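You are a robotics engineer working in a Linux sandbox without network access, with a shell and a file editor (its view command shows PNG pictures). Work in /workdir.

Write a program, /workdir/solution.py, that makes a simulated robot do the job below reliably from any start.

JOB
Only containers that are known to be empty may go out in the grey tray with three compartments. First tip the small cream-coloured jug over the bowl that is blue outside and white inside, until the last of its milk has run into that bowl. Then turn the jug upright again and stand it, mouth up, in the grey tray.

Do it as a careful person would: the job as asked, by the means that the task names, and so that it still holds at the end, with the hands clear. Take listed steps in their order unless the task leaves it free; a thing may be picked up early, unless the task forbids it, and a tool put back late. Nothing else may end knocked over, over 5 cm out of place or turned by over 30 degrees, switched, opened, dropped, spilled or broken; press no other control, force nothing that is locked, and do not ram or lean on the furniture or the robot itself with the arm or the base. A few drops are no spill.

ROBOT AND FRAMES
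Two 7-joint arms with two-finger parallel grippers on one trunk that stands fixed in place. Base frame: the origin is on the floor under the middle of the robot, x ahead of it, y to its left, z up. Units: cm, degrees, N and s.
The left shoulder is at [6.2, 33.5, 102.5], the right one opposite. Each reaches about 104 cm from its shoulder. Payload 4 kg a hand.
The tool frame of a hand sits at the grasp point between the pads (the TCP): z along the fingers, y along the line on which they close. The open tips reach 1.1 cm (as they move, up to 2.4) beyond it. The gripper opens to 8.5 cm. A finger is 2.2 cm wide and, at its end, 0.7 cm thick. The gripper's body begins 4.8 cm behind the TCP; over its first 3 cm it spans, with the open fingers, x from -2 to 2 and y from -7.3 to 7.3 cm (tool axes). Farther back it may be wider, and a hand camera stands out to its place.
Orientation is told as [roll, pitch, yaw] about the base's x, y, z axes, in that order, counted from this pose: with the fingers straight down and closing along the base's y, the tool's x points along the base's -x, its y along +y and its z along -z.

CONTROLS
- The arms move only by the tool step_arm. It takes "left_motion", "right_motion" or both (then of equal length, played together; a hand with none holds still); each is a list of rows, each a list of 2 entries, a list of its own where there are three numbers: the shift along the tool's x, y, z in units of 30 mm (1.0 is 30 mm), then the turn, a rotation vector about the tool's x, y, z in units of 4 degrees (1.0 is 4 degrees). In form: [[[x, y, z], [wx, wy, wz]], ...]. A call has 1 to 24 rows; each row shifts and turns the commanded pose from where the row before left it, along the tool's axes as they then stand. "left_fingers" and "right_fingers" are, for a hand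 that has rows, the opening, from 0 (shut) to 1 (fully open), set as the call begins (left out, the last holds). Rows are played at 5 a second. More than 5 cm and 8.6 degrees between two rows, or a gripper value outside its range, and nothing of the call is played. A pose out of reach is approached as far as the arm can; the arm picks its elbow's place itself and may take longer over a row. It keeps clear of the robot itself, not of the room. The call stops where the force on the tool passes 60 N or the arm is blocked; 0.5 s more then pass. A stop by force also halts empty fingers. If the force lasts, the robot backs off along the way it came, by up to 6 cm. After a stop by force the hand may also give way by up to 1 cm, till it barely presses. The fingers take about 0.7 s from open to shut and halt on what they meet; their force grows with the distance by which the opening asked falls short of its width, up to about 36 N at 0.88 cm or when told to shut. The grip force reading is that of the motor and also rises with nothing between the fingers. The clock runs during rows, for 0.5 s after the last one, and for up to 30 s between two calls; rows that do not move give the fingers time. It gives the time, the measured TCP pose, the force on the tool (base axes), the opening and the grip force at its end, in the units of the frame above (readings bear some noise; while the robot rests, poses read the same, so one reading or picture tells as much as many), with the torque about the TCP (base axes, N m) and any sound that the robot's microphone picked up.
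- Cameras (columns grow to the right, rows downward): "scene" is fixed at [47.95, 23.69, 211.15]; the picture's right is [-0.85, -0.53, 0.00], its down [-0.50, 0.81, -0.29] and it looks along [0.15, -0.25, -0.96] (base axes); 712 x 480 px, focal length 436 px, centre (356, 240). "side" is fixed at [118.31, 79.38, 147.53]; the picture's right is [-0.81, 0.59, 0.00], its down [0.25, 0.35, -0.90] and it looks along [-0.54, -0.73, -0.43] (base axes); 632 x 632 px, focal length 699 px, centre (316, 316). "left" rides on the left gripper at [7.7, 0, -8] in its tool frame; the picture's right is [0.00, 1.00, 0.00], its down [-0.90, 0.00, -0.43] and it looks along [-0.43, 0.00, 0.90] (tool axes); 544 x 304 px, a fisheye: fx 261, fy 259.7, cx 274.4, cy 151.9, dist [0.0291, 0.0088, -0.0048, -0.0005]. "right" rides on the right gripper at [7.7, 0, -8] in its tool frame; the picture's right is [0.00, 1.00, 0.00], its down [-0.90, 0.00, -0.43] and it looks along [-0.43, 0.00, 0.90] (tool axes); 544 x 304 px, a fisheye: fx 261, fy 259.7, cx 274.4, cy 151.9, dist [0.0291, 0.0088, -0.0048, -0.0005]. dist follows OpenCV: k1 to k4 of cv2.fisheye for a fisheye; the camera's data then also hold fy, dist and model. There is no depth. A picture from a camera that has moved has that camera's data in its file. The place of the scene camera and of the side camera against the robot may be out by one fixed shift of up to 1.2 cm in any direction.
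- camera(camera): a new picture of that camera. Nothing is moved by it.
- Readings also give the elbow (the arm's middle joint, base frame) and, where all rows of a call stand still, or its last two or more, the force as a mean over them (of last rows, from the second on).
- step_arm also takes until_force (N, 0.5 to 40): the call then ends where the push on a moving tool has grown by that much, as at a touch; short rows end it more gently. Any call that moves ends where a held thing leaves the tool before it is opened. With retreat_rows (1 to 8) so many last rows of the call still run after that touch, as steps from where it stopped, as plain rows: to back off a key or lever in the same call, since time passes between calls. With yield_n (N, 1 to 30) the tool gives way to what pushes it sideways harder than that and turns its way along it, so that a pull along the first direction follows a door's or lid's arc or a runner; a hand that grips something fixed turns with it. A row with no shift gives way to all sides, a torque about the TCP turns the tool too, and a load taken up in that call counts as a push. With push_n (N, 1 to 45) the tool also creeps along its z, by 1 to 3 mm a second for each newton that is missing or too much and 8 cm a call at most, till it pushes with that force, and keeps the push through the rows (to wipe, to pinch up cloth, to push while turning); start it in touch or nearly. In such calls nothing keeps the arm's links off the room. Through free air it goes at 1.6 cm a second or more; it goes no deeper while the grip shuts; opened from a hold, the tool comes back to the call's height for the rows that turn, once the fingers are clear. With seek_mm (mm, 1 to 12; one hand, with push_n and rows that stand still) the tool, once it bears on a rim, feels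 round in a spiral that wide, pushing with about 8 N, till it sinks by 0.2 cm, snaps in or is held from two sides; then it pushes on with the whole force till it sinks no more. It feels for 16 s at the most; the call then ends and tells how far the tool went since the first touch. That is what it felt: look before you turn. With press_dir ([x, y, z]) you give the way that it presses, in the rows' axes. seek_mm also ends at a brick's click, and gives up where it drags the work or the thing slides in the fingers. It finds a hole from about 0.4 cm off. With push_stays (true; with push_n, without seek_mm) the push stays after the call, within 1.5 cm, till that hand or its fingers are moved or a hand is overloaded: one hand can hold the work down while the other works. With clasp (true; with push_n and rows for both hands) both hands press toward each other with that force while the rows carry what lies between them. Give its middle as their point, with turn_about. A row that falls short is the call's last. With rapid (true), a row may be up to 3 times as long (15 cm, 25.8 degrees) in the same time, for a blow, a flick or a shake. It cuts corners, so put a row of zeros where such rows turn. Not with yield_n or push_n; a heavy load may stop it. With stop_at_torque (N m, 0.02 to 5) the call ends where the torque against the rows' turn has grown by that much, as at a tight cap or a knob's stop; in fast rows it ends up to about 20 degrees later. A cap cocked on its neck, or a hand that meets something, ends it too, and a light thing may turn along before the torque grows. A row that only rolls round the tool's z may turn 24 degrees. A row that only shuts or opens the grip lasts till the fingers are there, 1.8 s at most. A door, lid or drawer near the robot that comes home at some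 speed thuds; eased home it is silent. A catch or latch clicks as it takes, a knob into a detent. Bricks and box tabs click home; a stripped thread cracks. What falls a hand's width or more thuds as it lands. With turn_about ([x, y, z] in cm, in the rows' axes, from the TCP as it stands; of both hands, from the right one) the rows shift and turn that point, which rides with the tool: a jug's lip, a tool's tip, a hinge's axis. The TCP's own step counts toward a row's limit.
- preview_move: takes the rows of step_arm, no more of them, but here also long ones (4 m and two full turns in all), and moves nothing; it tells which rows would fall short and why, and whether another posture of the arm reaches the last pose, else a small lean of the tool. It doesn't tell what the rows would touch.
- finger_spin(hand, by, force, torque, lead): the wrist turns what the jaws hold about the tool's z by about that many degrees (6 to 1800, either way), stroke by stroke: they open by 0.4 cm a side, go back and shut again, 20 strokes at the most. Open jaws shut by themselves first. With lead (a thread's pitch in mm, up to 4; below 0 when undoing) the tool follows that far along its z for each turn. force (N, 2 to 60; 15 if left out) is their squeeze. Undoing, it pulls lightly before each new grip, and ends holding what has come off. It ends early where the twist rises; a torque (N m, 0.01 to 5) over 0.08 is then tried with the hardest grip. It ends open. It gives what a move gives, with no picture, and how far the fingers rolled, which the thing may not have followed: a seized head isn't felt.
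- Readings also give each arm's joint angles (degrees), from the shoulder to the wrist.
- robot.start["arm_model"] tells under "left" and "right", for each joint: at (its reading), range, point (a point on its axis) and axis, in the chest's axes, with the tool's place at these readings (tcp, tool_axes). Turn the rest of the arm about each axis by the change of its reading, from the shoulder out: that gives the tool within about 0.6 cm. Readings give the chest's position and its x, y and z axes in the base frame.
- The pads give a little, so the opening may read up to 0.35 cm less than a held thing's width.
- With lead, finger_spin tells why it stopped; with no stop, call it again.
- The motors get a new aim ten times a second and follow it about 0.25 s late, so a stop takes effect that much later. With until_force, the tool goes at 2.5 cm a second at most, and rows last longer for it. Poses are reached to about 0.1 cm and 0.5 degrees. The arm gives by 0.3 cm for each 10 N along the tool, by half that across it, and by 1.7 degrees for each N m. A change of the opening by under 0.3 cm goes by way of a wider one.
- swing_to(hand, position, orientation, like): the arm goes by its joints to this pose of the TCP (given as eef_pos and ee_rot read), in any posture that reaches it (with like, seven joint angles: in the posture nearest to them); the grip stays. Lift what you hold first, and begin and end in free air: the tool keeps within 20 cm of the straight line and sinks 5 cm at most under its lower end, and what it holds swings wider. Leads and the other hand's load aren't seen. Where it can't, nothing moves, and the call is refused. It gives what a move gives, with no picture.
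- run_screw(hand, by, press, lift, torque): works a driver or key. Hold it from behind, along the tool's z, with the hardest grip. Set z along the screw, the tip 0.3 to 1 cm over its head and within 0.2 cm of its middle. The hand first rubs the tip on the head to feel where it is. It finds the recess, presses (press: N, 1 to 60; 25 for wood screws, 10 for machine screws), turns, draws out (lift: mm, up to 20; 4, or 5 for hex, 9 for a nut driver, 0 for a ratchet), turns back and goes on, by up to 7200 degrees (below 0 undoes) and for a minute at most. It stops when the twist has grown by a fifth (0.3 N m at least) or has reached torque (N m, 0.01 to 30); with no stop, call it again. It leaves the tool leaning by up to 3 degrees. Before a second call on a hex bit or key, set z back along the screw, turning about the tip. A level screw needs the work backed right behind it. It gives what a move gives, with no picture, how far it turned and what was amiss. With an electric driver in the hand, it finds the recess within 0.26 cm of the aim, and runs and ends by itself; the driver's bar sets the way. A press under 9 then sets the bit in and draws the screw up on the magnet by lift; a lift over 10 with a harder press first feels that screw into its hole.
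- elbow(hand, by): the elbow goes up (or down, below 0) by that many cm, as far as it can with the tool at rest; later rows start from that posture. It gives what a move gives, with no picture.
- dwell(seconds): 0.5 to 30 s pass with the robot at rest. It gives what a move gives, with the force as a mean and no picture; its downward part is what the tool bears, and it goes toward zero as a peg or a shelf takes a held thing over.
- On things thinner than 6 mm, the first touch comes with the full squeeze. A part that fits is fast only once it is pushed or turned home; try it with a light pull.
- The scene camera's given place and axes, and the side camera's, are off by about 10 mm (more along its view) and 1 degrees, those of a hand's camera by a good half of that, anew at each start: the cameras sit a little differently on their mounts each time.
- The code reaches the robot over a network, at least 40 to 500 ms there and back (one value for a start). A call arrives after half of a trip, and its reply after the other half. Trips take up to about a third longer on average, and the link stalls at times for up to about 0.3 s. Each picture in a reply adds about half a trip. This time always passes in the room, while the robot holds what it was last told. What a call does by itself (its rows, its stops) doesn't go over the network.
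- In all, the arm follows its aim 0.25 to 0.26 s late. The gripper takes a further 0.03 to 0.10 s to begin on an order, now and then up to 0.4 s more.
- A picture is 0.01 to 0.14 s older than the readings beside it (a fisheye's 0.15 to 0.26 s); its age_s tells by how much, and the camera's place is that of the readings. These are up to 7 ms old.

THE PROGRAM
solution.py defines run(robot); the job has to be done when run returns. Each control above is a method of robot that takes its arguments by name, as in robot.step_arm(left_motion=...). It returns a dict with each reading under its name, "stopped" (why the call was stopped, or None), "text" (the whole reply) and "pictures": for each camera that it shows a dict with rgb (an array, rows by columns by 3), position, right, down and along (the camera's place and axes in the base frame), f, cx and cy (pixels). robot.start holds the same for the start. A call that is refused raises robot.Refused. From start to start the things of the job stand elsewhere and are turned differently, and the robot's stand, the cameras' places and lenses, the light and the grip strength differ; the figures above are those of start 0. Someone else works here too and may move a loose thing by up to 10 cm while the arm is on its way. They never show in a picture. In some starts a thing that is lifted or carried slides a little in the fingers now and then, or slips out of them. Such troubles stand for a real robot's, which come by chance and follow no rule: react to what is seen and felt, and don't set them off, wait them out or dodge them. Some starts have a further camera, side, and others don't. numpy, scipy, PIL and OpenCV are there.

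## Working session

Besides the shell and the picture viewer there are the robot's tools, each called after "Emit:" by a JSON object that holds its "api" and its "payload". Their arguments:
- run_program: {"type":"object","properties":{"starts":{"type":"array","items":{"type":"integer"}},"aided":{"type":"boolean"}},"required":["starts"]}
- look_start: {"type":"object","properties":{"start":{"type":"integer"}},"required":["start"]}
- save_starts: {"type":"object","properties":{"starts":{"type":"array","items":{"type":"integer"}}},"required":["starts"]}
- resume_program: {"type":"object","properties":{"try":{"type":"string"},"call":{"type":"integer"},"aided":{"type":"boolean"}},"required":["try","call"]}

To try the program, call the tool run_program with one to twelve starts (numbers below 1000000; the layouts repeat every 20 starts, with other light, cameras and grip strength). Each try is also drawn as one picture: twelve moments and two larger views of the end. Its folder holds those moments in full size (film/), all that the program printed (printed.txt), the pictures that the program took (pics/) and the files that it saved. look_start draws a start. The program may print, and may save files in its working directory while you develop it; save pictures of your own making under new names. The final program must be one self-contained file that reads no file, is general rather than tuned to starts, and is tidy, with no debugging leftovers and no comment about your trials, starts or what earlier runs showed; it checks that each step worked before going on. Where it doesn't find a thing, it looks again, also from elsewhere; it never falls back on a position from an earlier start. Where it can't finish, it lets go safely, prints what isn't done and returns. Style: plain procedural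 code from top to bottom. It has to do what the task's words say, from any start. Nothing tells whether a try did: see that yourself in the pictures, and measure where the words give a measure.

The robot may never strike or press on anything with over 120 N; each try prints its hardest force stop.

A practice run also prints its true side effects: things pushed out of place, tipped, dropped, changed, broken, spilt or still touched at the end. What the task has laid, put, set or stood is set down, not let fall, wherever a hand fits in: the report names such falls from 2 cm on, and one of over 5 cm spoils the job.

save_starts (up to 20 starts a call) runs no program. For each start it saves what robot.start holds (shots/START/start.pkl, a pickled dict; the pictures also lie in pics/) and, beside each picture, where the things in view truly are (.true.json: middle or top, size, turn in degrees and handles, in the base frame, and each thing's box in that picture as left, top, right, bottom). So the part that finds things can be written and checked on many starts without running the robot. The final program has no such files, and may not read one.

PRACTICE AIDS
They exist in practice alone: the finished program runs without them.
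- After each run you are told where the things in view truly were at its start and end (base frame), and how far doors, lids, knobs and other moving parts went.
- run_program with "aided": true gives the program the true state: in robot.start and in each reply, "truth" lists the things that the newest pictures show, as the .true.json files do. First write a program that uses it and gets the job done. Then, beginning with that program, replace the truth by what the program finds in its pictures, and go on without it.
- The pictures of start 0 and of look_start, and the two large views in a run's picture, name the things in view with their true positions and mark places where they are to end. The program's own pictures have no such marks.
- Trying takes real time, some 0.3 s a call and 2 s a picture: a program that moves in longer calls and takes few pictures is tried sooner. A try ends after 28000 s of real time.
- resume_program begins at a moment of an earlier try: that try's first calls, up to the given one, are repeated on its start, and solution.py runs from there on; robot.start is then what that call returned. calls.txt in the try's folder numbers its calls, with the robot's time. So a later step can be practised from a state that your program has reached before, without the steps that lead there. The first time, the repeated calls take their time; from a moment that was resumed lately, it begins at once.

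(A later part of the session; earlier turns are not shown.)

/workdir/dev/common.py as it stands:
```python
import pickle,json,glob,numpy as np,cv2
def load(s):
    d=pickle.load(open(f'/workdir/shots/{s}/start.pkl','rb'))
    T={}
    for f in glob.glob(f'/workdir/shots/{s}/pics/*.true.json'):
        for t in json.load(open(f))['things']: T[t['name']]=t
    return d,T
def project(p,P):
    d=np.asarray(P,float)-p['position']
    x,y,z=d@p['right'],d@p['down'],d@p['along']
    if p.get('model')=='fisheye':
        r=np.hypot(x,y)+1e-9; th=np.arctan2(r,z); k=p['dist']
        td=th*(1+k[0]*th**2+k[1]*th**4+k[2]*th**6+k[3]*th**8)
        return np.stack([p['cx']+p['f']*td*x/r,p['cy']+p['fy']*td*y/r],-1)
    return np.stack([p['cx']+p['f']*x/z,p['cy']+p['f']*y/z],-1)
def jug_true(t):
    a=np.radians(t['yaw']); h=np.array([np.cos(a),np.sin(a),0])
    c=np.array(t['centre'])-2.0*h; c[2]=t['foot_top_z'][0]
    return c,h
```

View /tmp/a.png

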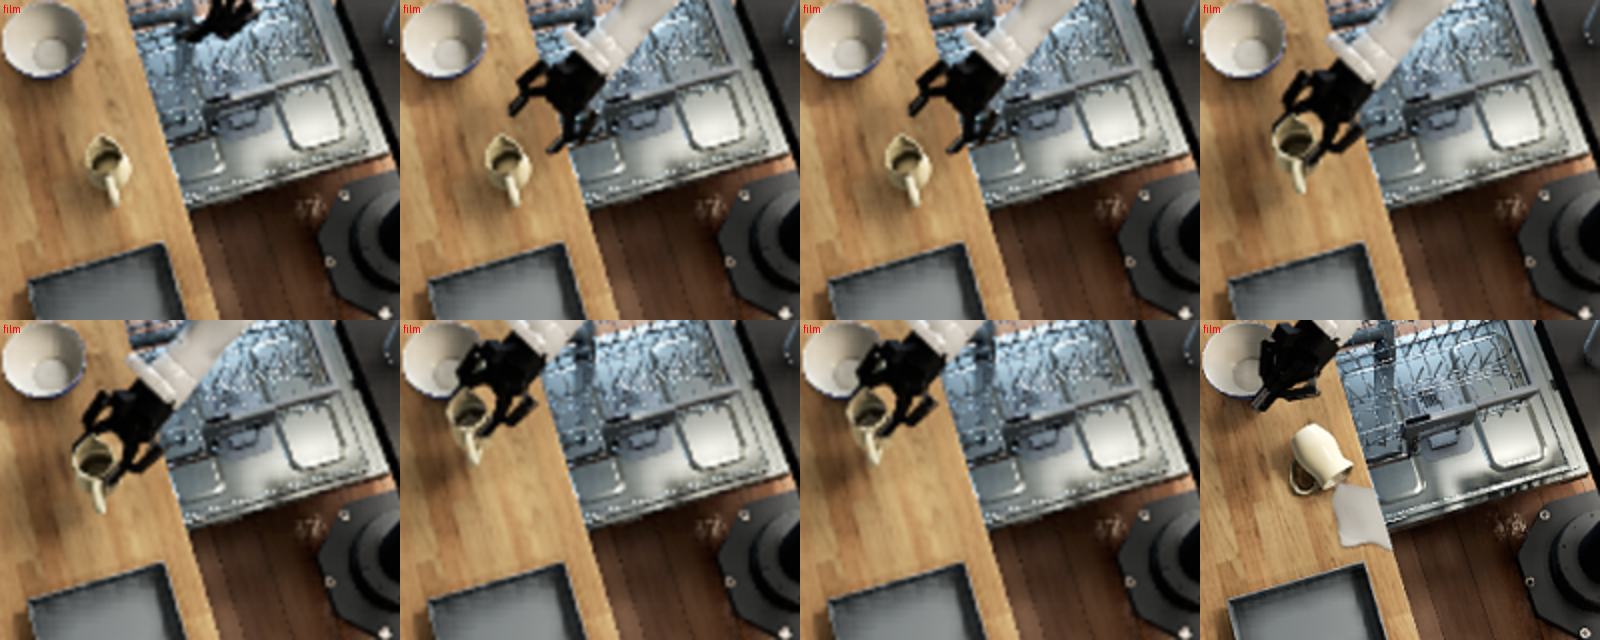

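```bash
cd /workdir/dev; cat >> common.py <<'E'
from scipy.spatial.transform import Rotation as Rot
from PIL import Image
def loadpic(f):
    p=json.load(open(f.replace('.png','.json')))
    for k in ('position','right','down','along','dist'):
        if k in p: p[k]=np.array(p[k])
    p['rgb']=np.array(Image.open(f).convert('RGB')); return p
R0=np.diag([-1.,1,-1])
E
cat > hand.py <<'E'
from common import *
out=[]
for f,pos,rot,ax in [('009_side',[73.83,-13.3,97.27],[0.7,69.7,177.6],0),('034_side',[78.85,-32.84,108.11],[-82.9,18.9,108.0],1)]:
    p=loadpic(f'/workdir/runs/002_start9/pics/{f}.png'); R=Rot.from_euler('xyz',rot,degrees=True).as_matrix()@R0
    k=30
    u,v=np.meshgrid(np.arange(-38,6,1/k),np.arange(12,-10,-1/k))
    P=np.array(pos)+u[...,None]*R[:,2]+v[...,None]*R[:,ax]
    uv=project(p,P).astype(np.float32)
    im=cv2.remap(p['rgb'],uv[...,0]-.5,uv[...,1]-.5,cv2.INTER_CUBIC); im=(255*(im/255.)**0.6).astype(np.uint8)
    for i in range(-38,6,2): cv2.line(im,((i+38)*k,0),((i+38)*k,22*k),(255,0,0) if i%10==0 else (0,150,255),1)
    for i in range(-10,12,2): cv2.line(im,(0,(12-i)*k),(44*k,(12-i)*k),(255,0,0) if i==0 else (0,150,255),1)
    out.append(im)
cv2.imwrite('/tmp/p.png',np.vstack(out)[...,::-1])
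E
python3 hand.py
```

```text
(no output)
```

View /tmp/p.png

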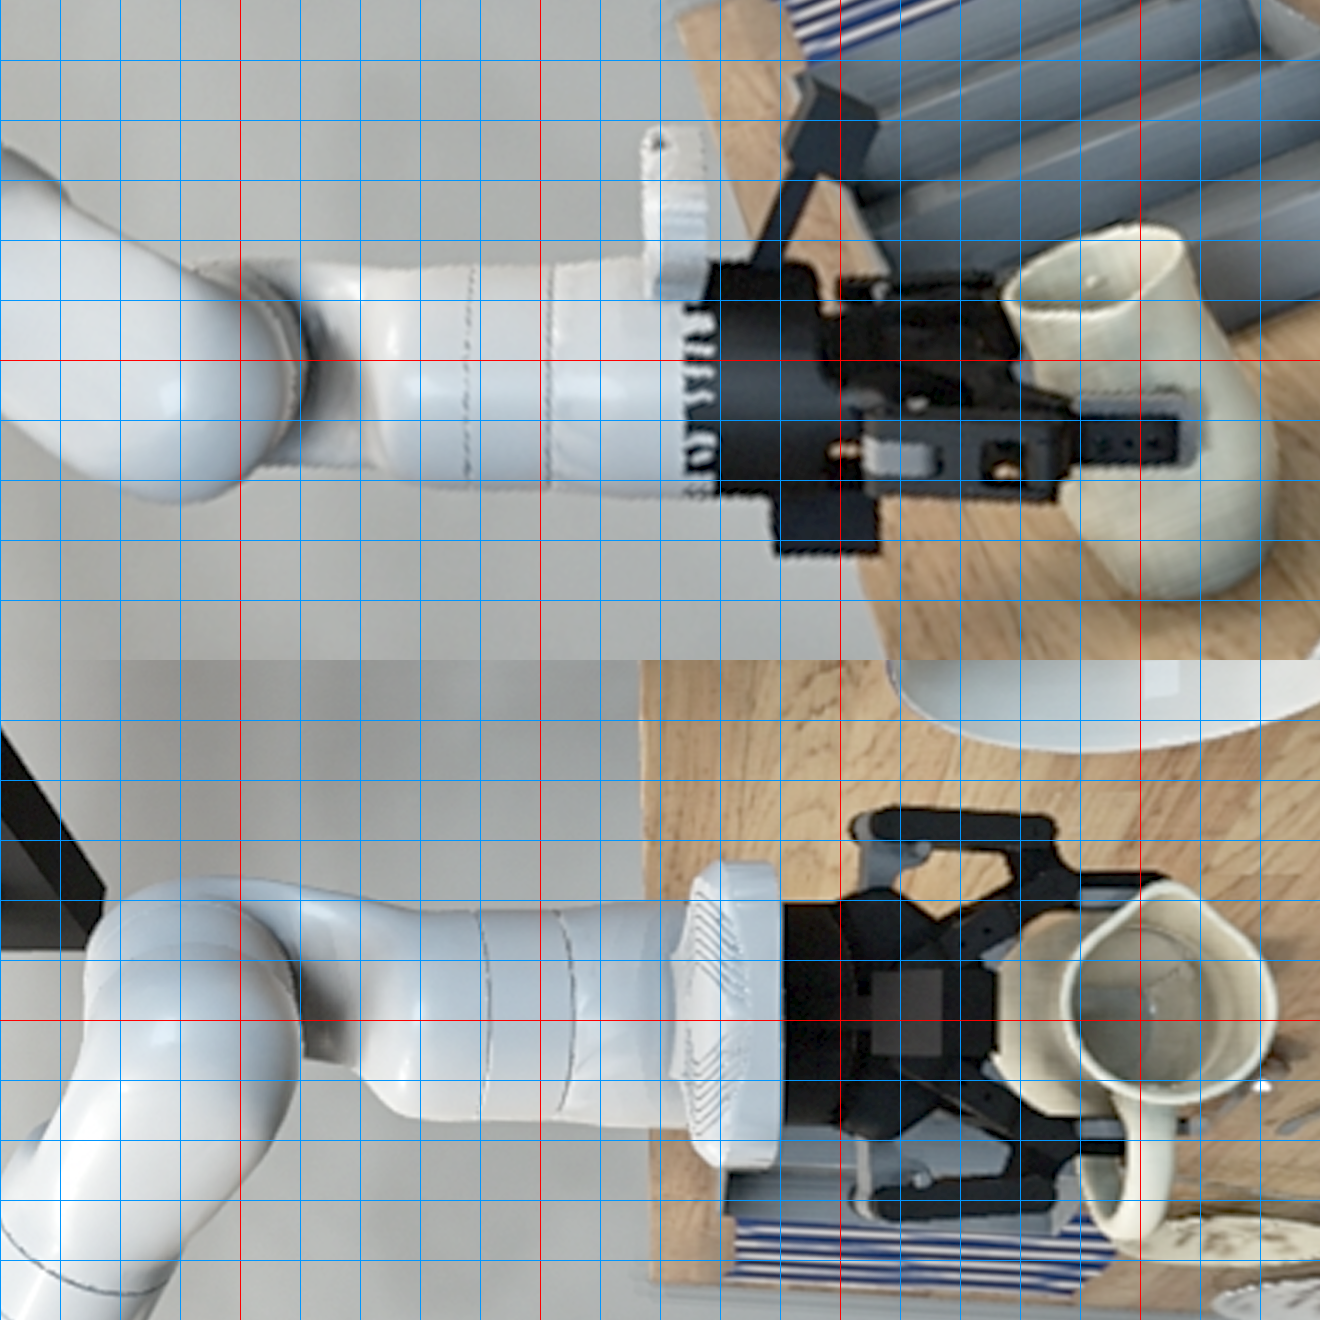

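```bash
cd /workdir/dev; cat > p0_head.py <<'E'
"""Empty the milk jug into the blue and white bowl, then stand it in the grey tray.

The right hand takes the jug by its neck from the side, so that a roll of the wrist pours over the spout.
Lengths are in cm and angles in degrees, in the base frame unless a name says otherwise.
A pose is a pair (position, axes). The jug's frame is under the middle of its foot, with x toward the handle.
"""
import cv2
import numpy as np
from scipy import ndimage, sparse
from scipy.interpolate import PchipInterpolator
from scipy.sparse.csgraph import dijkstra
from scipy.spatial.transform import Rotation, Slerp

UP = np.array([0.0, 0.0, 1.0])
FINGERS_DOWN = np.diag([-1.0, 1.0, -1.0])
STILL = [[0.0, 0.0, 0.0], [0.0, 0.0, 0.0]]

# The furniture and the things of the job.
COUNTER = 91.0
JUG_HEIGHT, JUG_NECK = 10.0, 8.2
JUG_PROFILE = [(0.0, 2.5), (1.5, 3.15), (4.0, 3.75), (6.0, 3.4), (8.2, 2.85), (10.0, 3.05)]
JUG_HANDLE = [(2.9, 7.9), (4.9, 8.8), (6.6, 8.0), (7.25, 6.3), (6.4, 4.2), (4.9, 3.0), (3.4, 2.6)]
HANDLE_RADIUS = 0.48
SPOUT_TIP = np.array([-3.75, 0.0, 10.0])
BOWL_RADIUS, BOWL_HEIGHT = 7.45, 6.8
TRAY_LENGTH, TRAY_WIDTH, TRAY_HEIGHT, TRAY_FLOOR = 47.0, 23.6, 4.1, 0.4

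# The arm: the wrist lies this far behind the TCP and works within this span from the shoulder.
HAND_LENGTH = 31.0
WRIST_SPAN = (31.0, 71.3)

# The way of working.
CARRY_HEIGHT = 1.2
POUR_TILT, DRY_TILT, EMPTY_TILT = 128.0, 60.0, 118.0

# A map of the counter, seen from above.
CELL = 0.5
MAP_X, MAP_Y = np.meshgrid(np.arange(50.0, 125.0, CELL), np.arange(-85.0, 75.0, CELL), indexing="ij")
MAP_XY = np.stack([MAP_X, MAP_Y], axis=-1)


# ---------------------------------------------------------------- geometry

def wrap(angle):
    return (angle + 180.0) % 360.0 - 180.0


def heading(angle):
    """The level unit vector (or vectors) at this azimuth."""
    angle = np.radians(angle)
    return np.stack([np.cos(angle), np.sin(angle), np.zeros_like(angle)], axis=-1)


def azimuth_of(vector):
    return np.degrees(np.arctan2(vector[..., 1], vector[..., 0]))


def angle_between(a, b):
    return np.degrees(np.arctan2(np.linalg.norm(np.cross(a, b)), a @ b))


def turn(axis, angle):
    return Rotation.from_rotvec(np.radians(angle) * axis / max(np.linalg.norm(axis), 1e-9)).as_matrix()


def hand_axes(azimuth, dip):
    """Tool axes with the fingers along this azimuth, dipped below level, and the camera on top."""
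    z = heading(azimuth) * np.cos(np.radians(dip)) - UP * np.sin(np.radians(dip))
    y = heading(azimuth - 90.0)
    return np.stack([np.cross(y, z), y, z], axis=1)


def placed(pose, points):
    return pose[0] + points @ pose[1].T


def compose(outer, inner):
    return placed(outer, inner[0]), outer[1] @ inner[1]


def inverse(pose):
    return -pose[1].T @ pose[0], pose[1].T


def shifted(pose, shift):
    return pose[0] + shift, pose[1]


def yaw_of(pose):
    return azimuth_of(pose[1][:, 0])


def tilt_of(pose):
    return angle_between(pose[1][:, 2], UP)


def gap(a, b):
    """The level distance between two poses."""
    return np.linalg.norm((a[0] - b[0])[:2])


def box_points(low, high):
    """Points on the faces of a box, close enough together that no wall on the map slips between them."""
    axes = [np.linspace(a, b, int(np.ceil((b - a) / 2.0)) + 1) for a, b in zip(low, high)]
    points = np.stack(np.meshgrid(*axes), axis=-1).reshape(-1, 3)
    return points[(np.isclose(points, low) | np.isclose(points, high)).any(axis=1)]


def ring_points(rings):
    """Points on circles about the z axis, each given as (z, radius)."""
    return np.vstack([heading(np.arange(0.0, 360.0, 22.5)) * radius + UP * z for z, radius in rings])


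def hand_points(opening):
    """The outside of the hand in the tool frame: fingers, links, body, cameras and wrist."""
    finger = np.vstack([box_points([-1.1, opening / 2, -2.8], [1.1, opening / 2 + 0.8, 2.4 - 0.06 * opening]),
                        box_points([-1.8, opening / 2, -5.0], [1.8, opening / 2 + 3.2, -2.8]),
                        box_points([-1.8, 3.0, -9.5], [1.8, 5.0 + 0.28 * opening, -5.0])])
    return np.vstack([finger, finger * [1, -1, 1],
                      ring_points([(z, 3.9) for z in np.arange(-27.0, -8.0, 2.0)] + [(-29.0, 5.0), (-32.0, 5.0)]),
                      box_points([-5.6, -1.8, -12.5], [-3.8, 1.8, -8.6]),
                      box_points([6.0, -1.8, -11.6], [9.8, 1.8, -7.6]),
                      box_points([3.5, -4.8, -16.6], [7.4, 4.8, -14.2])])


def jug_points():
    handle = np.array([(r + HANDLE_RADIUS, 0.0, z - HANDLE_RADIUS) for r, z in JUG_HANDLE])
    return np.vstack([ring_points(JUG_PROFILE), handle, SPOUT_TIP])


E
cat > p2_move.py <<'E'
# ---------------------------------------------------------------- moving

def tool_pose(reading, hand="right"):
    axes = Rotation.from_euler("xyz", reading[hand + "_ee_rot"], degrees=True).as_matrix() @ FINGERS_DOWN
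    return np.array(reading[hand + "_eef_pos"], float), axes


def rows_along(poses, pace, swivel):
    """Rows that pass through the poses at an even speed: at most pace cm and swivel degrees a row."""
    positions = np.array([pose[0] for pose in poses])
    axes = Rotation.from_matrix([pose[1] for pose in poses])
    spans = np.maximum(np.linalg.norm(np.diff(positions, axis=0), axis=1) / pace,
                       np.degrees((axes[:-1].inv() * axes[1:]).magnitude()) / swivel)
    times = np.concatenate([[0.0], np.cumsum(spans + 1e-6)])
    ticks = np.linspace(0.0, times[-1], int(np.ceil(times[-1])) + 1)
    positions = np.stack([np.interp(ticks, times, column) for column in positions.T], axis=1)
    axes = Slerp(times, axes)(ticks)
    shifts = axes[:-1].inv().apply(np.diff(positions, axis=0)) / 3.0
    turns = (axes[:-1].inv() * axes[1:]).as_rotvec(degrees=True) / 4.0
    return np.stack([shifts, turns], axis=1).tolist()


def follow(robot, job, poses, pace=3.0, swivel=6.0, **options):
    """Move the right hand through the poses. Tells whether it came to the last one."""
    rows = rows_along([job["aim"]] + list(poses), pace, swivel)
    for first in range(0, len(rows), 24):
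        job["reading"] = robot.step_arm(right_motion=rows[first:first + 24], **options)
        if job["reading"]["stopped"]:
            break
    pose = tool_pose(job["reading"])
    arrived = (not job["reading"]["stopped"] and np.linalg.norm(pose[0] - poses[-1][0]) < 0.8
               and Rotation.from_matrix(pose[1].T @ poses[-1][1]).magnitude() < np.radians(3.0))
    job["aim"] = poses[-1] if arrived else pose
    return arrived


def set_fingers(robot, job, opening):
    job["reading"] = robot.step_arm(right_motion=[STILL] * 3, right_fingers=opening)
    return job["reading"]["right_gripper_width"]


def swing(robot, job, pose):
    """Go through free air to the pose, with the elbow up and the wrist midway between its stops."""
    wrist = pose[0] - HAND_LENGTH * pose[1][:, 2] - job["shoulder"]
    bend = np.degrees(2.0 * np.arccos(min(np.linalg.norm(wrist) / 73.5, 1.0)))
    lean = angle_between(wrist, UP) - 0.43 * bend
    like = [azimuth_of(wrist), lean, 0.0, bend, 0.0, angle_between(pose[1][:, 2], UP) - lean - bend, 0.0]
    orientation = Rotation.from_matrix(pose[1] @ FINGERS_DOWN).as_euler("xyz", degrees=True)
    try:
        job["reading"] = robot.swing_to(hand="right", position=pose[0].tolist(), orientation=orientation.tolist(),
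                                        like=[float(angle) for angle in like])
    except robot.Refused:
        return follow(robot, job, [pose])
    job["aim"] = tool_pose(job["reading"])
    return np.linalg.norm(job["aim"][0] - pose[0]) < 2.0


def keep_elbow_up(robot, job):
    """A roll of the hand draws the elbow down; bring it back over the line from shoulder to wrist."""
    wrist = job["aim"][0] - HAND_LENGTH * job["aim"][1][:, 2] - job["shoulder"]
    elbow = np.array(job["reading"]["right_elbow"]) - job["shoulder"]
    along = wrist / np.linalg.norm(wrist)
    outward = elbow - (elbow @ along) * along
    rise = np.linalg.norm(outward) * np.hypot(along[0], along[1]) - outward[2]
    if rise > 6.0:
        job["reading"] = robot.elbow(hand="right", by=float(rise - 1.0))


def park_left_hand(robot, job):
    """Take the left hand out of the way, with its camera turned to the counter."""
    axes = turn(UP, -35.0) @ turn(heading(-90.0), 35.0) @ FINGERS_DOWN
    rows = rows_along([tool_pose(job["reading"], "left"), (np.array([42.0, 42.0, 131.0]), axes)], 3.5, 6.0)
    job["reading"] = robot.step_arm(left_motion=rows[:24])


# ---------------------------------------------------------------- planning

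def straight_azimuth(job, position):
    """The azimuth in which the right arm points at this place."""
    return azimuth_of(position - job["shoulder"])


def in_reach(job, pose, spare=0.0):
    wrist = pose[0] - HAND_LENGTH * pose[1][:, 2] - job["shoulder"]
    return (WRIST_SPAN[0] < np.linalg.norm(wrist) < WRIST_SPAN[1] - spare
            and angle_between(wrist * [1, 1, 0], pose[1][:, 2] * [1, 1, 0]) < 80.0)


def on_map(grid, points):
    rows = np.clip(np.rint((points[..., 0] - MAP_X[0, 0]) / CELL).astype(int), 0, grid.shape[0] - 1)
    columns = np.clip(np.rint((points[..., 1] - MAP_Y[0, 0]) / CELL).astype(int), 0, grid.shape[1] - 1)
    return grid[rows, columns]


def height_map(job, margin):
    """How high the counter, the bowl and the tray's walls stand, each widened by the margin."""
    heights = np.full(MAP_X.shape, COUNTER)
    along, across = np.abs((MAP_XY - job["tray"][0][:2]) @ job["tray"][1][:2, :2]).transpose(2, 0, 1)
    outside = np.maximum(along - TRAY_LENGTH / 2, across - TRAY_WIDTH / 2)
    heights[outside < 0] += TRAY_FLOOR
    walls = (np.abs(outside) < margin) | ((outside < 0) & (np.abs(along - TRAY_LENGTH / 6) < margin))
    heights[walls] = COUNTER + TRAY_HEIGHT
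    heights[np.linalg.norm(MAP_XY - job["bowl"][0][:2], axis=-1) < BOWL_RADIUS + margin] = COUNTER + BOWL_HEIGHT
    return heights


def clearance(heights, points):
    """By how much the lowest of the points clears what lies under it."""
    return (points[..., 2] - on_map(heights, points)).min(axis=-1)


def plan_grasp(job, jug, spare=0.0):
    """The best (cost, tool pose) for a grip on the neck with the handle beyond the fingertips, or None."""
    heights, hand = height_map(job, 1.2), hand_points(8.5)
    neck = jug[0] + UP * JUG_NECK
    options = []
    for side in (1, -1):
        for off_handle in np.arange(0.0, 58.0, 4.0):
            azimuth = yaw_of(jug) + side * off_handle
            askew = abs(wrap(azimuth - straight_azimuth(job, neck)))
            spout_to_bowl = side * (job["bowl"][0] - neck) @ heading(straight_azimuth(job, neck) + 90.0) > 0
            for dip in (20.0, 26.0, 32.0, 15.0):
                pose = (neck, hand_axes(azimuth, dip))
                way_in = [shifted(pose, -back * pose[1][:, 2]) for back in (0.0, 2.0, 4.0, 7.0)]
                if (askew < 60.0 and in_reach(job, pose, spare) and in_reach(job, way_in[-1])
                        and min(clearance(heights, placed(step, hand)) for step in way_in) > 0.8):
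                    cost = abs(off_handle - 52.0) + 0.3 * askew + 1.5 * abs(dip - 20.0) + 8.0 * (not spout_to_bowl)
                    options.append((cost, pose))
    return min(options, key=lambda option: option[0], default=None)


def plan_stroke(job, jug, angle):
    """Tool poses with which the shut fingers push the handle round by this angle, or None."""
    heights, hand = height_map(job, 1.2), hand_points(0.0)
    sense = np.sign(angle)
    handles = yaw_of(jug) + np.linspace(-sense * 28.0, angle - sense * 12.0, 12)
    options = []
    for slant in np.arange(95.0, 190.0, 10.0):
        azimuth = yaw_of(jug) + angle / 2 + sense * slant
        askew = abs(wrap(azimuth - straight_azimuth(job, jug[0])))
        for dip in (30.0, 38.0, 24.0):
            axes = hand_axes(azimuth, dip)
            arc = [(jug[0] + 6.6 * heading(handle) + 7.3 * UP - 1.6 * axes[:, 2], axes) for handle in handles]
            if (askew < 50.0 and all(in_reach(job, pose) for pose in arc)
                    and min(clearance(heights, placed(pose, hand)) for pose in arc) > 0.8):
                options.append((abs(slant - 135.0) + askew + abs(dip - 30.0), arc))
    return min(options, key=lambda option: option[0], default=(None, None))[1]


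def plan_spin(job, jug):
    """The first stroke of the least turn of the jug on the counter that opens it to a grip, or None."""
    options = []
    for sense in (1, -1):
        for angle in np.arange(20.0, 170.0, 10.0):
            grasp = plan_grasp(job, (jug[0], turn(UP, sense * angle) @ jug[1]), spare=1.0)
            if grasp is not None:
                arc = plan_stroke(job, jug, sense * (angle + 10.0) / np.ceil((angle + 10.0) / 60.0))
                if arc is not None:
                    options.append((angle + 3.0 * grasp[0], arc))
                break
    return min(options, key=lambda option: option[0], default=(None, None))[1]


def upright_axes(job, azimuth):
    """Tool axes, pointing along this azimuth, with which the held jug is upright."""
    axes = job["held"][1].T
    return turn(UP, azimuth - azimuth_of(axes[:, 2])) @ axes


def load_points(job):
    """The hand and the jug in it, in the tool frame."""
    return np.vstack([hand_points(6.2), placed(job["held"], jug_points())])


def holding(job, point_of_jug, position, axes):
    """The tool pose with these axes that brings a point of the held jug to the position."""
    return position - axes @ placed(job["held"], point_of_jug), axes


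def raised(job, poses, heights, room):
    """The poses, each at the height that leaves this room under hand and jug, with ramps in between."""
    load = load_points(job)
    tops = np.array([pose[0][2] + room - clearance(heights, placed(pose, load)) for pose in poses])
    steps = np.linalg.norm(np.diff([placed(pose, job["held"][0])[:2] for pose in poses], axis=0), axis=1)
    turns = [np.degrees(Rotation.from_matrix(a[1].T @ b[1]).magnitude()) for a, b in zip(poses, poses[1:])]
    way = np.concatenate([[0.0], np.cumsum(np.maximum(steps, 0.1 * np.array(turns)))])
    tops = (tops[None] - 2.0 * np.maximum(np.abs(way[:, None] - way[None]) - 1.0, 0.0)).max(axis=1)
    return [(np.append(pose[0][:2], top), pose[1]) for pose, top in zip(poses, tops)]


def carry_azimuth(job, spot):
    """The hand's azimuth while it carries: it comes round to the arm's own line as the jug leaves."""
    foot = compose(job["aim"], job["held"])[0]
    askew = wrap(azimuth_of(job["aim"][1][:, 2]) - straight_azimuth(job, foot))
    return straight_azimuth(job, spot) + askew * max(0.0, 1.0 - np.linalg.norm((spot - foot)[:2]) / 12.0)


def survey_routes(job):
    """Cheapest ways for the held jug to each spot of a grid. Low, over bare counter, is cheap."""
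    spots = np.dstack([MAP_X, MAP_Y, np.full(MAP_X.shape, COUNTER)])[::3, ::3]
    shape, spots = spots.shape[:2], spots.reshape(-1, 3)
    heights, load = height_map(job, 1.8), load_points(job)
    toll = np.full(len(spots), 1e3)
    for index, spot in enumerate(spots):
        pose = holding(job, np.zeros(3), spot, upright_axes(job, carry_azimuth(job, spot)))
        if in_reach(job, pose):
            toll[index] = 1.0 + max(0.0, -clearance(heights, placed(pose, load))) + on_map(job["hazard"], spot)
    numbers = np.arange(len(spots)).reshape(shape)
    pairs = [(numbers[1:], numbers[:-1]), (numbers[:, 1:], numbers[:, :-1]),
             (numbers[1:, 1:], numbers[:-1, :-1]), (numbers[1:, :-1], numbers[:-1, 1:])]
    a, b = (np.concatenate([pair[end].ravel() for pair in pairs]) for end in (0, 1))
    weights = np.linalg.norm(spots[a] - spots[b], axis=1) * (toll[a] + toll[b]) / 2
    graph = sparse.csr_matrix((weights, (a, b)), shape=(len(spots), len(spots)))
    here = np.argmin(np.linalg.norm((spots - compose(job["aim"], job["held"])[0])[:, :2], axis=1))
    costs, before = dijkstra(graph, directed=False, indices=here, return_predecessors=True)
    return {"spots": spots, "toll": toll, "costs": costs, "before": before}


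def plan_carry(job, routes, goal, azimuth):
    """Tool poses that take the upright jug to the goal, just above the counter wherever that is free."""
    index = np.argmin(np.linalg.norm((routes["spots"] - goal)[:, :2], axis=1))
    line = []
    while index >= 0:
        line.insert(0, routes["spots"][index])
        index = routes["before"][index]
    line = np.array([compose(job["aim"], job["held"])[0]] + line[1:-1] + [goal])
    line = np.linspace(line[:-1], line[1:], 2, endpoint=False, axis=1).reshape(-1, 3)
    line = np.vstack([line[0], ndimage.gaussian_filter1d(line, 2.0, axis=0, mode="nearest"), goal])
    poses = []
    for spot in line:
        near_goal = max(0.0, 1.0 - np.linalg.norm((spot - goal)[:2]) / 12.0)
        along = carry_azimuth(job, spot)
        along += near_goal * wrap(azimuth - carry_azimuth(job, goal))
        poses.append(holding(job, np.zeros(3), spot, upright_axes(job, along)))
    return raised(job, poses, height_map(job, 1.4), CARRY_HEIGHT)


def pour_direction(job, azimuth):
    """The level direction, square to the hand, on the side where the spout is."""
    spout = -(upright_axes(job, azimuth) @ job["held"][1])[:, 0]
    return heading(azimuth + 90.0) * np.sign(spout @ heading(azimuth + 90.0))


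def pouring_pose(job, azimuth, tilt):
    """The tool pose, at the height of the bowl's rim, that has the jug so tilted with its lip over the bowl."""
    direction = pour_direction(job, azimuth)
    upright = upright_axes(job, azimuth)
    lip = (upright @ job["held"][1]).T @ direction * 3.3 + UP * JUG_HEIGHT
    target = job["bowl"][0] + UP * BOWL_HEIGHT - 1.0 * direction
    return holding(job, lip, target, turn(np.cross(UP, direction), tilt) @ upright)


def plan_pour(job, azimuth, first, last):
    poses = [pouring_pose(job, azimuth, tilt) for tilt in np.linspace(first, last, 20)]
    return raised(job, poses, height_map(job, 2.0), 1.5)


def plan_raise(job, start, azimuth):
    """Tool poses from the upright jug beside the bowl to the steepest tilt at which nothing runs out yet."""
    end = pouring_pose(job, azimuth, DRY_TILT)
    shares = np.linspace(0.0, 1.0, 24)
    axes = Slerp([0.0, 1.0], Rotation.from_matrix([start[1], end[1]]))(shares ** 1.5).as_matrix()
    poses = [(start[0] + share * (end[0] - start[0]), axis) for share, axis in zip(shares, axes)]
    return raised(job, poses, height_map(job, 1.8), 1.3)


def choose_pour(job, routes):
    """The hand's azimuth for pouring and the spot beside the bowl from which the jug is raised, or None."""
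    straight = straight_azimuth(job, job["bowl"][0])
    lead = np.sign(pour_direction(job, straight) @ heading(straight + 90.0)) * 8.0
    options = []
    for askew in (0.0, 12.0, -12.0, 24.0, -24.0):
        azimuth = straight + lead + askew
        poses = plan_pour(job, azimuth, DRY_TILT, POUR_TILT)
        if all(in_reach(job, pose) for pose in poses):
            aloft = np.linalg.norm((routes["spots"] - poses[0][0])[:, :2], axis=1)
            costs = routes["costs"] + 8.0 * aloft + 30.0 * routes["toll"]
            options.append((costs.min() + 2.0 * abs(askew), azimuth, routes["spots"][costs.argmin()]))
    return min(options, key=lambda option: option[0], default=(None, None, None))[1:]


def choose_place(job):
    """The spot and the hand's azimuth that leave the jug the most room in a compartment, or None."""
    hand, jug = hand_points(8.5), placed(job["held"], jug_points())
    maps = [height_map(job, margin) for margin in (1.0, 1.5, 2.0, 2.5)]
    options = []
    for middle in (-TRAY_LENGTH / 3, 0.0, TRAY_LENGTH / 3):
        for along in np.arange(-2.0, 2.1, 1.0):
            for across in np.arange(-6.0, 6.1, 2.0):
                spot = placed(job["tray"], np.array([middle + along, across, TRAY_FLOOR]))
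                for askew in np.arange(-40.0, 41.0, 10.0):
                    azimuth = straight_azimuth(job, spot) + askew
                    pose = holding(job, np.zeros(3), spot, upright_axes(job, azimuth))
                    if not (in_reach(job, pose) and in_reach(job, shifted(pose, 6.0 * UP))):
                        continue
                    room = sum(clearance(heights, placed(pose, hand)) > 0.5
                               and clearance(heights, placed(pose, jug)) > -0.1 for heights in maps)
                    if room > 0:
                        cost = (0.1 * np.linalg.norm(spot - job["shoulder"]) + 0.03 * abs(askew)
                                + 0.2 * np.hypot(along, across) - 2.0 * room)
                        options.append((cost, spot, azimuth))
    return min(options, key=lambda option: option[0], default=(None, None, None))[1:]


E
cat > stub_see.py <<'E'
import pickle
LOG=[]
def truth(r): return {t['name']:t for t in r['truth']}
def true_jug(t):
    c=np.array(t['centre']); hd=np.array(t['handles'][0])-c
    if t['tilt']==0:
        R=turn(UP,t['yaw']); return c-R@[2,0,5],R
    from scipy.optimize import least_squares
    best=None
    for rv in Rotation.random(6,random_state=1).as_rotvec():
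        def f(v):
            R=Rotation.from_rotvec(v).as_matrix(); x=R[:,0]
            dy=(np.arctan2(x[1],x[0])-np.radians(t['yaw'])+np.pi)%(2*np.pi)-np.pi
            ext=np.abs(R[2])@np.array(t['size'])
            return np.r_[(R@[5.35,0,1.4]-hd)/0.07,(np.degrees(np.arccos(np.clip(R[2,2],-1,1)))-t['tilt'])/0.4,np.degrees(dy)*np.hypot(x[0],x[1])/0.4,(ext-(t['foot_top_z'][1]-t['foot_top_z'][0]))/0.1]
        s=least_squares(f,rv)
        if best is None or s.cost<best.cost: best=s
    R=Rotation.from_rotvec(best.x).as_matrix(); return c-R@[2,0,5],R
def true_things(r):
    T=truth(r); out={}
    if 'milk jug' in T: out['jug']=true_jug(T['milk jug'])
    for k,n in (('bowl','clean cereal bowl'),('tray','cutlery tray')):
        if n in T: out[k]=(np.array(T[n]['centre'][:2]+[COUNTER]),turn(UP,T[n]['yaw']))
    return out
def snap(robot,job,cam,tag):
    r=robot.camera(camera=cam); p=dict(r['pictures'][cam]); p['rgb']=cv2.imencode('.png',np.ascontiguousarray(p['rgb']))[1]
    T=true_things(r)
    LOG.append(dict(tag=tag,cam=cam,pic=p,things=T,tool=tool_pose(r),width=r['right_gripper_width'],t=r['time_s'],q=r['right_joint angles'],elbow=r['right_elbow'],raw=truth(r)))
    pickle.dump(LOG,open('log.pkl','wb'))
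    return T
E
cat > exp3.py <<'E'
def note(job,tag):
    r=job['reading']; p=tool_pose(r); T=true_things(r)
    s=''
    if 'jug' in T:
        s='jug %s yaw %.0f tilt %.0f inhand %s'%(np.round(T['jug'][0],1),yaw_of(T['jug']),tilt_of(T['jug']),np.round(compose(inverse(T['jug']),p)[0],1))
    print('%-7s %5.1f %s err %.2f/%.1f w %.2f g %.0f q %s ez %.0f %s'%(tag,r['time_s'],(r['stopped'] or '')[:70],np.linalg.norm(p[0]-job['aim'][0]),np.degrees(Rotation.from_matrix(p[1].T@job['aim'][1]).magnitude()),r['right_gripper_width'],r['right_grip_force'],np.round(r['right_joint angles']).astype(int),r['right_elbow'][2],s))
def view_pose(job,jug,az):
    return jug[0]-13*heading(az)+21*UP,hand_axes(az,32.)
def run(robot):
    import sys,io,contextlib
    buf=io.StringIO()
    try:
        with contextlib.redirect_stdout(buf): run2(robot)
    finally: open('notes.txt','w').write(buf.getvalue())
def run2(robot):
    st=robot.start
    job={'reading':st,'aim':tool_pose(st),'shoulder':np.array(st['chest position'])+st['arm_model']['right']['point'][1]}
    job['hazard']=30.*(MAP_X>true_things(st)['tray'][0][0]+14)+10.*(MAP_X<66)
    park_left_hand(robot,job)
    swing(robot,job,(np.array([53.,-12,130]),hand_axes(0.,47.))); note(job,'over')
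    job.update(true_things(st))
    for c in ('right','scene','left'): job.update(snap(robot,job,c,'survey'))
    poured=False
    for attempt in range(8):
        g=plan_grasp(job,job['jug'])
        az=azimuth_of(g[1][1][:,2]) if g else straight_azimuth(job,job['jug'][0])
        ok=swing(robot,job,view_pose(job,job['jug'],az)); note(job,'view')
        job.update(snap(robot,job,'right','view'))
        if tilt_of(job['jug'])>10: print('fallen'); return
        g=plan_grasp(job,job['jug'])
        if g is None:
            arc=plan_spin(job,job['jug'])
            if arc is None: print('no spin'); return
            follow(robot,job,[shifted(arc[0],7*UP)],right_fingers=0.0); note(job,'above')
            job.update(snap(robot,job,'right','above'))
            follow(robot,job,[arc[0]],pace=2.); follow(robot,job,arc,pace=0.7); note(job,'pushed')
            follow(robot,job,[arc[-3],shifted(arc[-3],-3*arc[0][1][:,2]),shifted(arc[-3],-5*arc[0][1][:,2]+7*UP)],pace=1.5); note(job,'off')
            set_fingers(robot,job,1.0); job.update(true_things(job['reading']))
            continue
        g=g[1]
        follow(robot,job,[shifted(g,-7*g[1][:,2])]); note(job,'pre')
        old=job['jug']; job.update(snap(robot,job,'right','pre'))
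        if gap(old,job['jug'])>1.5:
            follow(robot,job,[view_pose(job,old,az)]); continue
        follow(robot,job,[g],pace=1.2); note(job,'in')
        snap(robot,job,'right','in')
        w=set_fingers(robot,job,0.0); note(job,'shut')
        def held(tag):
            T=snap(robot,job,'right',tag); job.update(T); job['held']=compose(inverse(tool_pose(job['reading'])),T['jug'])
            return abs(job['reading']['right_gripper_width']-w)<0.5 and abs(inverse(job['held'])[0][2]-JUG_NECK)<0.8
        def letgo():
            set_fingers(robot,job,1.0); p=job['aim']
            follow(robot,job,[shifted(p,-7*p[1][:,2]),(p[0]-12*p[1][:,2]+10*UP,hand_axes(azimuth_of(p[1][:,2]),32.))],pace=1.5); note(job,'letgo')
            job.update(snap(robot,job,'right','letgo'))
        if not held('shut'): letgo(); continue
        if not poured:
            routes=survey_routes(job); az,spot=choose_pour(job,routes); print('pour',az,spot,job['bowl'][0])
            path=plan_carry(job,routes,spot,carry_azimuth(job,spot)); print([tuple(np.round(compose(p,job['held'])[0]).astype(int).tolist()) for p in path[::6]])
            ok=follow(robot,job,path,pace=2.); note(job,'beside')
            if not held('beside') or not ok: letgo(); continue
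            for c in ('scene','left'): job.update(snap(robot,job,c,'beside'))
            keep_elbow_up(robot,job); note(job,'elbow')
            up=plan_raise(job,job['aim'],az)
            ok=follow(robot,job,up,pace=2.,swivel=7.); note(job,'dry')
            if not held('dry') or not ok: print('lost'); letgo(); continue
            keep_elbow_up(robot,job); note(job,'elbow')
            pour=plan_pour(job,az,DRY_TILT,POUR_TILT)
            ok=follow(robot,job,pour,pace=1.,swivel=3.); note(job,'poured')
            snap(robot,job,'right','flow')
            job['reading']=robot.dwell(seconds=2.0)
            if not held('poured') or not ok: print('lost?')
            poured=True
            down=plan_raise(job,up[0],az)
            ok=follow(robot,job,plan_pour(job,az,POUR_TILT,DRY_TILT)+down[::-1],pace=2.,swivel=7.); note(job,'back')
            if not held('back') or not ok: letgo(); continue
            keep_elbow_up(robot,job); note(job,'elbow')
        for c in ('scene','left'): job.update(snap(robot,job,c,'totray'))
        spot,az=choose_place(job); print('place',spot,az,job['tray'][0])
        path=plan_carry(job,survey_routes(job),spot,az); print([tuple(np.round(compose(p,job['held'])[0]).astype(int).tolist()) for p in path[::6]])
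        ok=follow(robot,job,path,pace=2.); note(job,'tray')
        if not held('tray') or not ok: letgo(); continue
        p=holding(job,np.zeros(3),spot,upright_axes(job,az))
        follow(robot,job,[shifted(p,UP)]); follow(robot,job,[shifted(p,-UP)],pace=0.25,until_force=3); note(job,'touch')
        letgo(); snap(robot,job,'scene','end')
        return
E
cat p0_head.py p2_move.py stub_see.py exp3.py > ../solution.py
cat > t_plan.py <<'E'
import time
from common import load
exec(open('p0_head.py').read()+open('p2_move.py').read()+open('stub_see.py').read())
for s in range(20):
    d,T=load(s); job=true_things({'truth':list(T.values())}); job['shoulder']=np.array([6.27,-33.47,102.48])
    job['hazard']=30.*(MAP_X>job['tray'][0][0]+14)+10.*(MAP_X<66)
    t=time.time(); g=plan_grasp(job,job['jug']); t1=time.time()-t
    if g is None:
        t=time.time(); arc=plan_spin(job,job['jug']); print(s,'spin',None if arc is None else np.round([azimuth_of(arc[0][0]-job['jug'][0]),azimuth_of(arc[-1][0]-job['jug'][0]),azimuth_of(arc[0][1][:,2]),yaw_of(job['jug'])]),round(time.time()-t,2)); continue
    job['aim']=g[1]; job['held']=compose(inverse(g[1]),job['jug'])
    t=time.time(); r=survey_routes(job); az,spot=choose_pour(job,r); path=plan_carry(job,r,spot,carry_azimuth(job,spot)); t2=time.time()-t
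    t=time.time(); pl=choose_place(job); t3=time.time()-t
    print(s,'grasp',round(g[0]),round(wrap(azimuth_of(g[1][1][:,2])-yaw_of(job['jug']))),round(wrap(azimuth_of(g[1][1][:,2])-straight_azimuth(job,g[1][0]))),round(tilt_of(g[1])-90),'pour',round(az),spot[:2]-job['bowl'][0][:2],'maxlift',round(max(compose(p,job['held'])[0][2] for p in path)-91,1),len(path),'place',np.round(pl[0]-job['tray'][0],1),round(pl[1]),np.round([t1,t2,t3],2))
E
python3 t_plan.py
```

```text
0 grasp 7 -52 23 20 pour -11 [ 4.3 12. ] maxlift 1.2 26 place [  0.  -15.7   0.4] 33 [0.07 1.67 0.58]
1 grasp 19 52 -38 20 pour 12 [  5.8 -11.8] maxlift 2.1 48 place [  0.  -15.7   0.4] 30 [0.05 1.73 0.78]
2 spin [-122.  -81.   23.  -87.] 0.57
3 spin [-129.  -88.   16.  -94.] 0.48
4 grasp 10 52 -7 20 pour 10 [  1.6 -12.9] maxlift 1.2 76 place [  0.  -15.7   0.4] 33 [0.06 1.68 0.59]
5 spin [-156. -100.   22. -128.] 0.57
6 grasp 7 -52 23 20 pour -10 [ 3.1 12.4] maxlift 1.2 20 place [ -0.5 -15.7   0.4] 34 [0.05 1.62 0.81]
7 spin [-122.  -81.   23.  -87.] 0.51
8 grasp 14 52 -21 20 pour 3 [ -0.6 -12.9] maxlift 1.2 66 place [  0.  -15.7   0.4] 33 [0.08 1.74 0.58]
9 grasp 6 -52 19 20 pour -12 [ 2.9 12.6] maxlift 1.2 20 place [  0.  -15.7   0.4] 30 [0.06 1.64 0.69]
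10 spin [180. 132.  14. 149.] 0.57
11 spin [-128. -179.   48. -155.] 0.6
12 grasp 21 52 -43 20 pour -2 [ -1.6 -12.8] maxlift 1.2 74 place [  0.  -15.7   0.4] 27 [0.03 1.8  0.91]
13 grasp 8 52 0 20 pour -1 [ -1.3 -13. ] maxlift 1.2 76 place [  0.  -15.7   0.4] 29 [0.09 1.82 0.6 ]
14 spin [-141. -101.   12. -108.] 0.53
15 grasp 14 52 -21 20 pour 5 [ -0.9 -13.6] maxlift 1.2 68 place [  0.  -15.7   0.4] 29 [0.06 1.77 0.53]
16 spin [179. 139.  17. 147.] 0.52
17 spin [-123.  -83.   30.  -90.] 0.52
18 grasp 17 52 30 20 pour 3 [  3.2 -12.6] maxlift 1.2 68 place [  0.  -15.7   0.4] 33 [0.11 1.88 0.65]
19 grasp 13 -52 44 20 pour -20 [ 5.6 11.8] maxlift 1.2 30 place [  0.  -15.7   0.4] 27 [0.05 1.71 0.83]
```

Emit:
{"api": "run_program", "payload": {"starts": [9,2,11,1,10,17], "aided": true}}

```text
start 9: the program crashed; ended at 16 s after 3 calls; force stops 0; side effects: none; picture: runs/005_start9/film.png
truly, at the start (base frame, cm): milk jug middle [74.0, -11.5, 96.0], turned 87.0 degrees; clean cereal bowl middle [78.6, -39.1, 94.4], turned 84.0 degrees; cutlery tray middle [80.0, 25.0, 93.2], turned -90.0 degrees
truly, at the end (base frame, cm): milk jug middle [74.0, -11.5, 96.0], turned 87.0 degrees; clean cereal bowl middle [78.6, -39.1, 94.4], turned 84.0 degrees; cutlery tray middle [80.0, 25.0, 93.2], turned -90.0 degrees
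Traceback (most recent call last):
  File "solution.py", line 477, in run
    with contextlib.redirect_stdout(buf): run2(robot)
                                          ~~~~^^^^^^^
  File "solution.py", line 486, in run2
    for c in ('right','scene','left'): job.update(snap(robot,job,c,'survey'))
                                                  ~~~~^^^^^^^^^^^^^^^^^^^^^^
  File "solution.py", line 462, in snap
    LOG.append(dict(tag=tag,cam=cam,pic=p,things=T,tool=tool_pose(r),width=r['right_gripper_width'],t=r['time_s'],q=r['right_joint angles'],elbow=r['right_elbow'],raw=truth(r)))
                                                        ~~~~~~~~~^^^
  File "solution.py", line 134, in tool_pose
    axes = Rotation.from_euler("xyz", reading[hand + "_ee_rot"], degrees=True).as_matrix() @ FINGERS_DOWN
                                      ~~~~~~~^^^^^^^^^^^^^^^^^^
KeyError: 'right_ee_rot'

start 2: the program crashed; ended at 15 s after 3 calls; force stops 0; side effects: none; picture: runs/005_start2/film.png
truly, at the start (base frame, cm): milk jug middle [93.4, -9.6, 96.0], turned -87.0 degrees; clean cereal bowl middle [91.7, -27.9, 94.4], turned -92.0 degrees; cutlery tray middle [73.4, 7.6, 93.0], turned 91.0 degrees
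truly, at the end (base frame, cm): milk jug middle [93.4, -9.6, 96.0], turned -87.0 degrees; clean cereal bowl middle [91.7, -27.9, 94.4], turned -92.0 degrees; cutlery tray middle [73.4, 7.6, 93.0], turned 91.0 degrees
Traceback (most recent call last):
  File "solution.py", line 477, in run
    with contextlib.redirect_stdout(buf): run2(robot)
                                          ~~~~^^^^^^^
  File "solution.py", line 486, in run2
    for c in ('right','scene','left'): job.update(snap(robot,job,c,'survey'))
                                                  ~~~~^^^^^^^^^^^^^^^^^^^^^^
  File "solution.py", line 462, in snap
    LOG.append(dict(tag=tag,cam=cam,pic=p,things=T,tool=tool_pose(r),width=r['right_gripper_width'],t=r['time_s'],q=r['right_joint angles'],elbow=r['right_elbow'],raw=truth(r)))
                                                        ~~~~~~~~~^^^
  File "solution.py", line 134, in tool_pose
    axes = Rotation.from_euler("xyz", reading[hand + "_ee_rot"], degrees=True).as_matrix() @ FINGERS_DOWN
                                      ~~~~~~~^^^^^^^^^^^^^^^^^^
KeyError: 'right_ee_rot'

start 11: the program crashed; ended at 15 s after 3 calls; force stops 0; side effects: none; picture: runs/005_start11/film.png
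truly, at the start (base frame, cm): milk jug middle [72.6, -11.0, 96.0], turned -155.0 degrees; clean cereal bowl middle [68.8, -40.0, 94.4], turned -89.0 degrees; cutlery tray middle [80.0, 25.0, 93.2], turned -90.0 degrees
truly, at the end (base frame, cm): milk jug middle [72.6, -11.0, 96.0], turned -155.0 degrees; clean cereal bowl middle [68.8, -40.0, 94.4], turned -89.0 degrees; cutlery tray middle [80.0, 25.0, 93.2], turned -90.0 degrees
Traceback (most recent call last):
  File "solution.py", line 477, in run
    with contextlib.redirect_stdout(buf): run2(robot)
                                          ~~~~^^^^^^^
  File "solution.py", line 486, in run2
    for c in ('right','scene','left'): job.update(snap(robot,job,c,'survey'))
                                                  ~~~~^^^^^^^^^^^^^^^^^^^^^^
  File "solution.py", line 462, in snap
    LOG.append(dict(tag=tag,cam=cam,pic=p,things=T,tool=tool_pose(r),width=r['right_gripper_width'],t=r['time_s'],q=r['right_joint angles'],elbow=r['right_elbow'],raw=truth(r)))
                                                        ~~~~~~~~~^^^
  File "solution.py", line 134, in tool_pose
    axes = Rotation.from_euler("xyz", reading[hand + "_ee_rot"], degrees=True).as_matrix() @ FINGERS_DOWN
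                                      ~~~~~~~^^^^^^^^^^^^^^^^^^
KeyError: 'right_ee_rot'

start 1: the program crashed; ended at 15 s after 3 calls; force stops 0; side effects: none; picture: runs/005_start1/film.png
truly, at the start (base frame, cm): milk jug middle [84.9, -8.5, 96.0], turned -71.0 degrees; clean cereal bowl middle [78.7, -28.2, 94.4], turned -52.0 degrees; cutlery tray middle [80.0, 25.0, 93.2], turned -90.0 degrees
truly, at the end (base frame, cm): milk jug middle [84.9, -8.5, 96.0], turned -71.0 degrees; clean cereal bowl middle [78.7, -28.2, 94.4], turned -52.0 degrees; cutlery tray middle [80.0, 25.0, 93.2], turned -90.0 degrees
Traceback (most recent call last):
  File "solution.py", line 477, in run
    with contextlib.redirect_stdout(buf): run2(robot)
                                          ~~~~^^^^^^^
  File "solution.py", line 486, in run2
    for c in ('right','scene','left'): job.update(snap(robot,job,c,'survey'))
                                                  ~~~~^^^^^^^^^^^^^^^^^^^^^^
  File "solution.py", line 462, in snap
    LOG.append(dict(tag=tag,cam=cam,pic=p,things=T,tool=tool_pose(r),width=r['right_gripper_width'],t=r['time_s'],q=r['right_joint angles'],elbow=r['right_elbow'],raw=truth(r)))
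                                                        ~~~~~~~~~^^^
  File "solution.py", line 134, in tool_pose
    axes = Rotation.from_euler("xyz", reading[hand + "_ee_rot"], degrees=True).as_matrix() @ FINGERS_DOWN
                                      ~~~~~~~^^^^^^^^^^^^^^^^^^
KeyError: 'right_ee_rot'

start 10: the program crashed; ended at 15 s after 3 calls; force stops 0; side effects: none; picture: runs/005_start10/film.png
truly, at the start (base frame, cm): milk jug middle [78.1, -11.2, 96.0], turned 149.0 degrees; clean cereal bowl middle [92.9, -39.1, 94.4], turned -83.0 degrees; cutlery tray middle [85.0, 30.0, 93.2], turned -90.0 degrees
truly, at the end (base frame, cm): milk jug middle [78.1, -11.2, 96.0], turned 149.0 degrees; clean cereal bowl middle [92.9, -39.1, 94.4], turned -83.0 degrees; cutlery tray middle [85.0, 30.0, 93.2], turned -90.0 degrees
Traceback (most recent call last):
  File "solution.py", line 477, in run
    with contextlib.redirect_stdout(buf): run2(robot)
                                          ~~~~^^^^^^^
  File "solution.py", line 486, in run2
    for c in ('right','scene','left'): job.update(snap(robot,job,c,'survey'))
                                                  ~~~~^^^^^^^^^^^^^^^^^^^^^^
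  File "solution.py", line 462, in snap
    LOG.append(dict(tag=tag,cam=cam,pic=p,things=T,tool=tool_pose(r),width=r['right_gripper_width'],t=r['time_s'],q=r['right_joint angles'],elbow=r['right_elbow'],raw=truth(r)))
                                                        ~~~~~~~~~^^^
  File "solution.py", line 134, in tool_pose
    axes = Rotation.from_euler("xyz", reading[hand + "_ee_rot"], degrees=True).as_matrix() @ FINGERS_DOWN
                                      ~~~~~~~^^^^^^^^^^^^^^^^^^
KeyError: 'right_ee_rot'

start 17: the program crashed; ended at 16 s after 3 calls; force stops 0; side effects: none; picture: runs/005_start17/film.png
truly, at the start (base frame, cm): milk jug middle [69.5, -9.5, 96.0], turned -90.0 degrees; clean cereal bowl middle [70.1, -29.6, 94.4], turned 109.0 degrees; cutlery tray middle [80.0, 30.0, 93.2], turned -90.0 degrees
truly, at the end (base frame, cm): milk jug middle [69.5, -9.5, 96.0], turned -90.0 degrees; clean cereal bowl middle [70.1, -29.6, 94.4], turned 109.0 degrees; cutlery tray middle [80.0, 30.0, 93.2], turned -90.0 degrees
Traceback (most recent call last):
  File "solution.py", line 477, in run
    with contextlib.redirect_stdout(buf): run2(robot)
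                                          ~~~~^^^^^^^
  File "solution.py", line 486, in run2
    for c in ('right','scene','left'): job.update(snap(robot,job,c,'survey'))
                                                  ~~~~^^^^^^^^^^^^^^^^^^^^^^
  File "solution.py", line 462, in snap
    LOG.append(dict(tag=tag,cam=cam,pic=p,things=T,tool=tool_pose(r),width=r['right_gripper_width'],t=r['time_s'],q=r['right_joint angles'],elbow=r['right_elbow'],raw=truth(r)))
                                                        ~~~~~~~~~^^^
  File "solution.py", line 134, in tool_pose
    axes = Rotation.from_euler("xyz", reading[hand + "_ee_rot"], degrees=True).as_matrix() @ FINGERS_DOWN
                                      ~~~~~~~^^^^^^^^^^^^^^^^^^
KeyError: 'right_ee_rot'
```

```bash
cd /workdir/dev; python3 - <<'E'
s=open('stub_see.py').read()
s=s.replace("    T=true_things(r)\n    LOG.append","    T=true_things(r); raw=truth(r); keys=list(r); r=job['reading']\n    LOG.append").replace("raw=truth(r)))","raw=raw,keys=keys))")
open('stub_see.py','w').write(s)
E
cat p0_head.py p2_move.py stub_see.py exp3.py > ../solution.py
```

```text
(no output)
```

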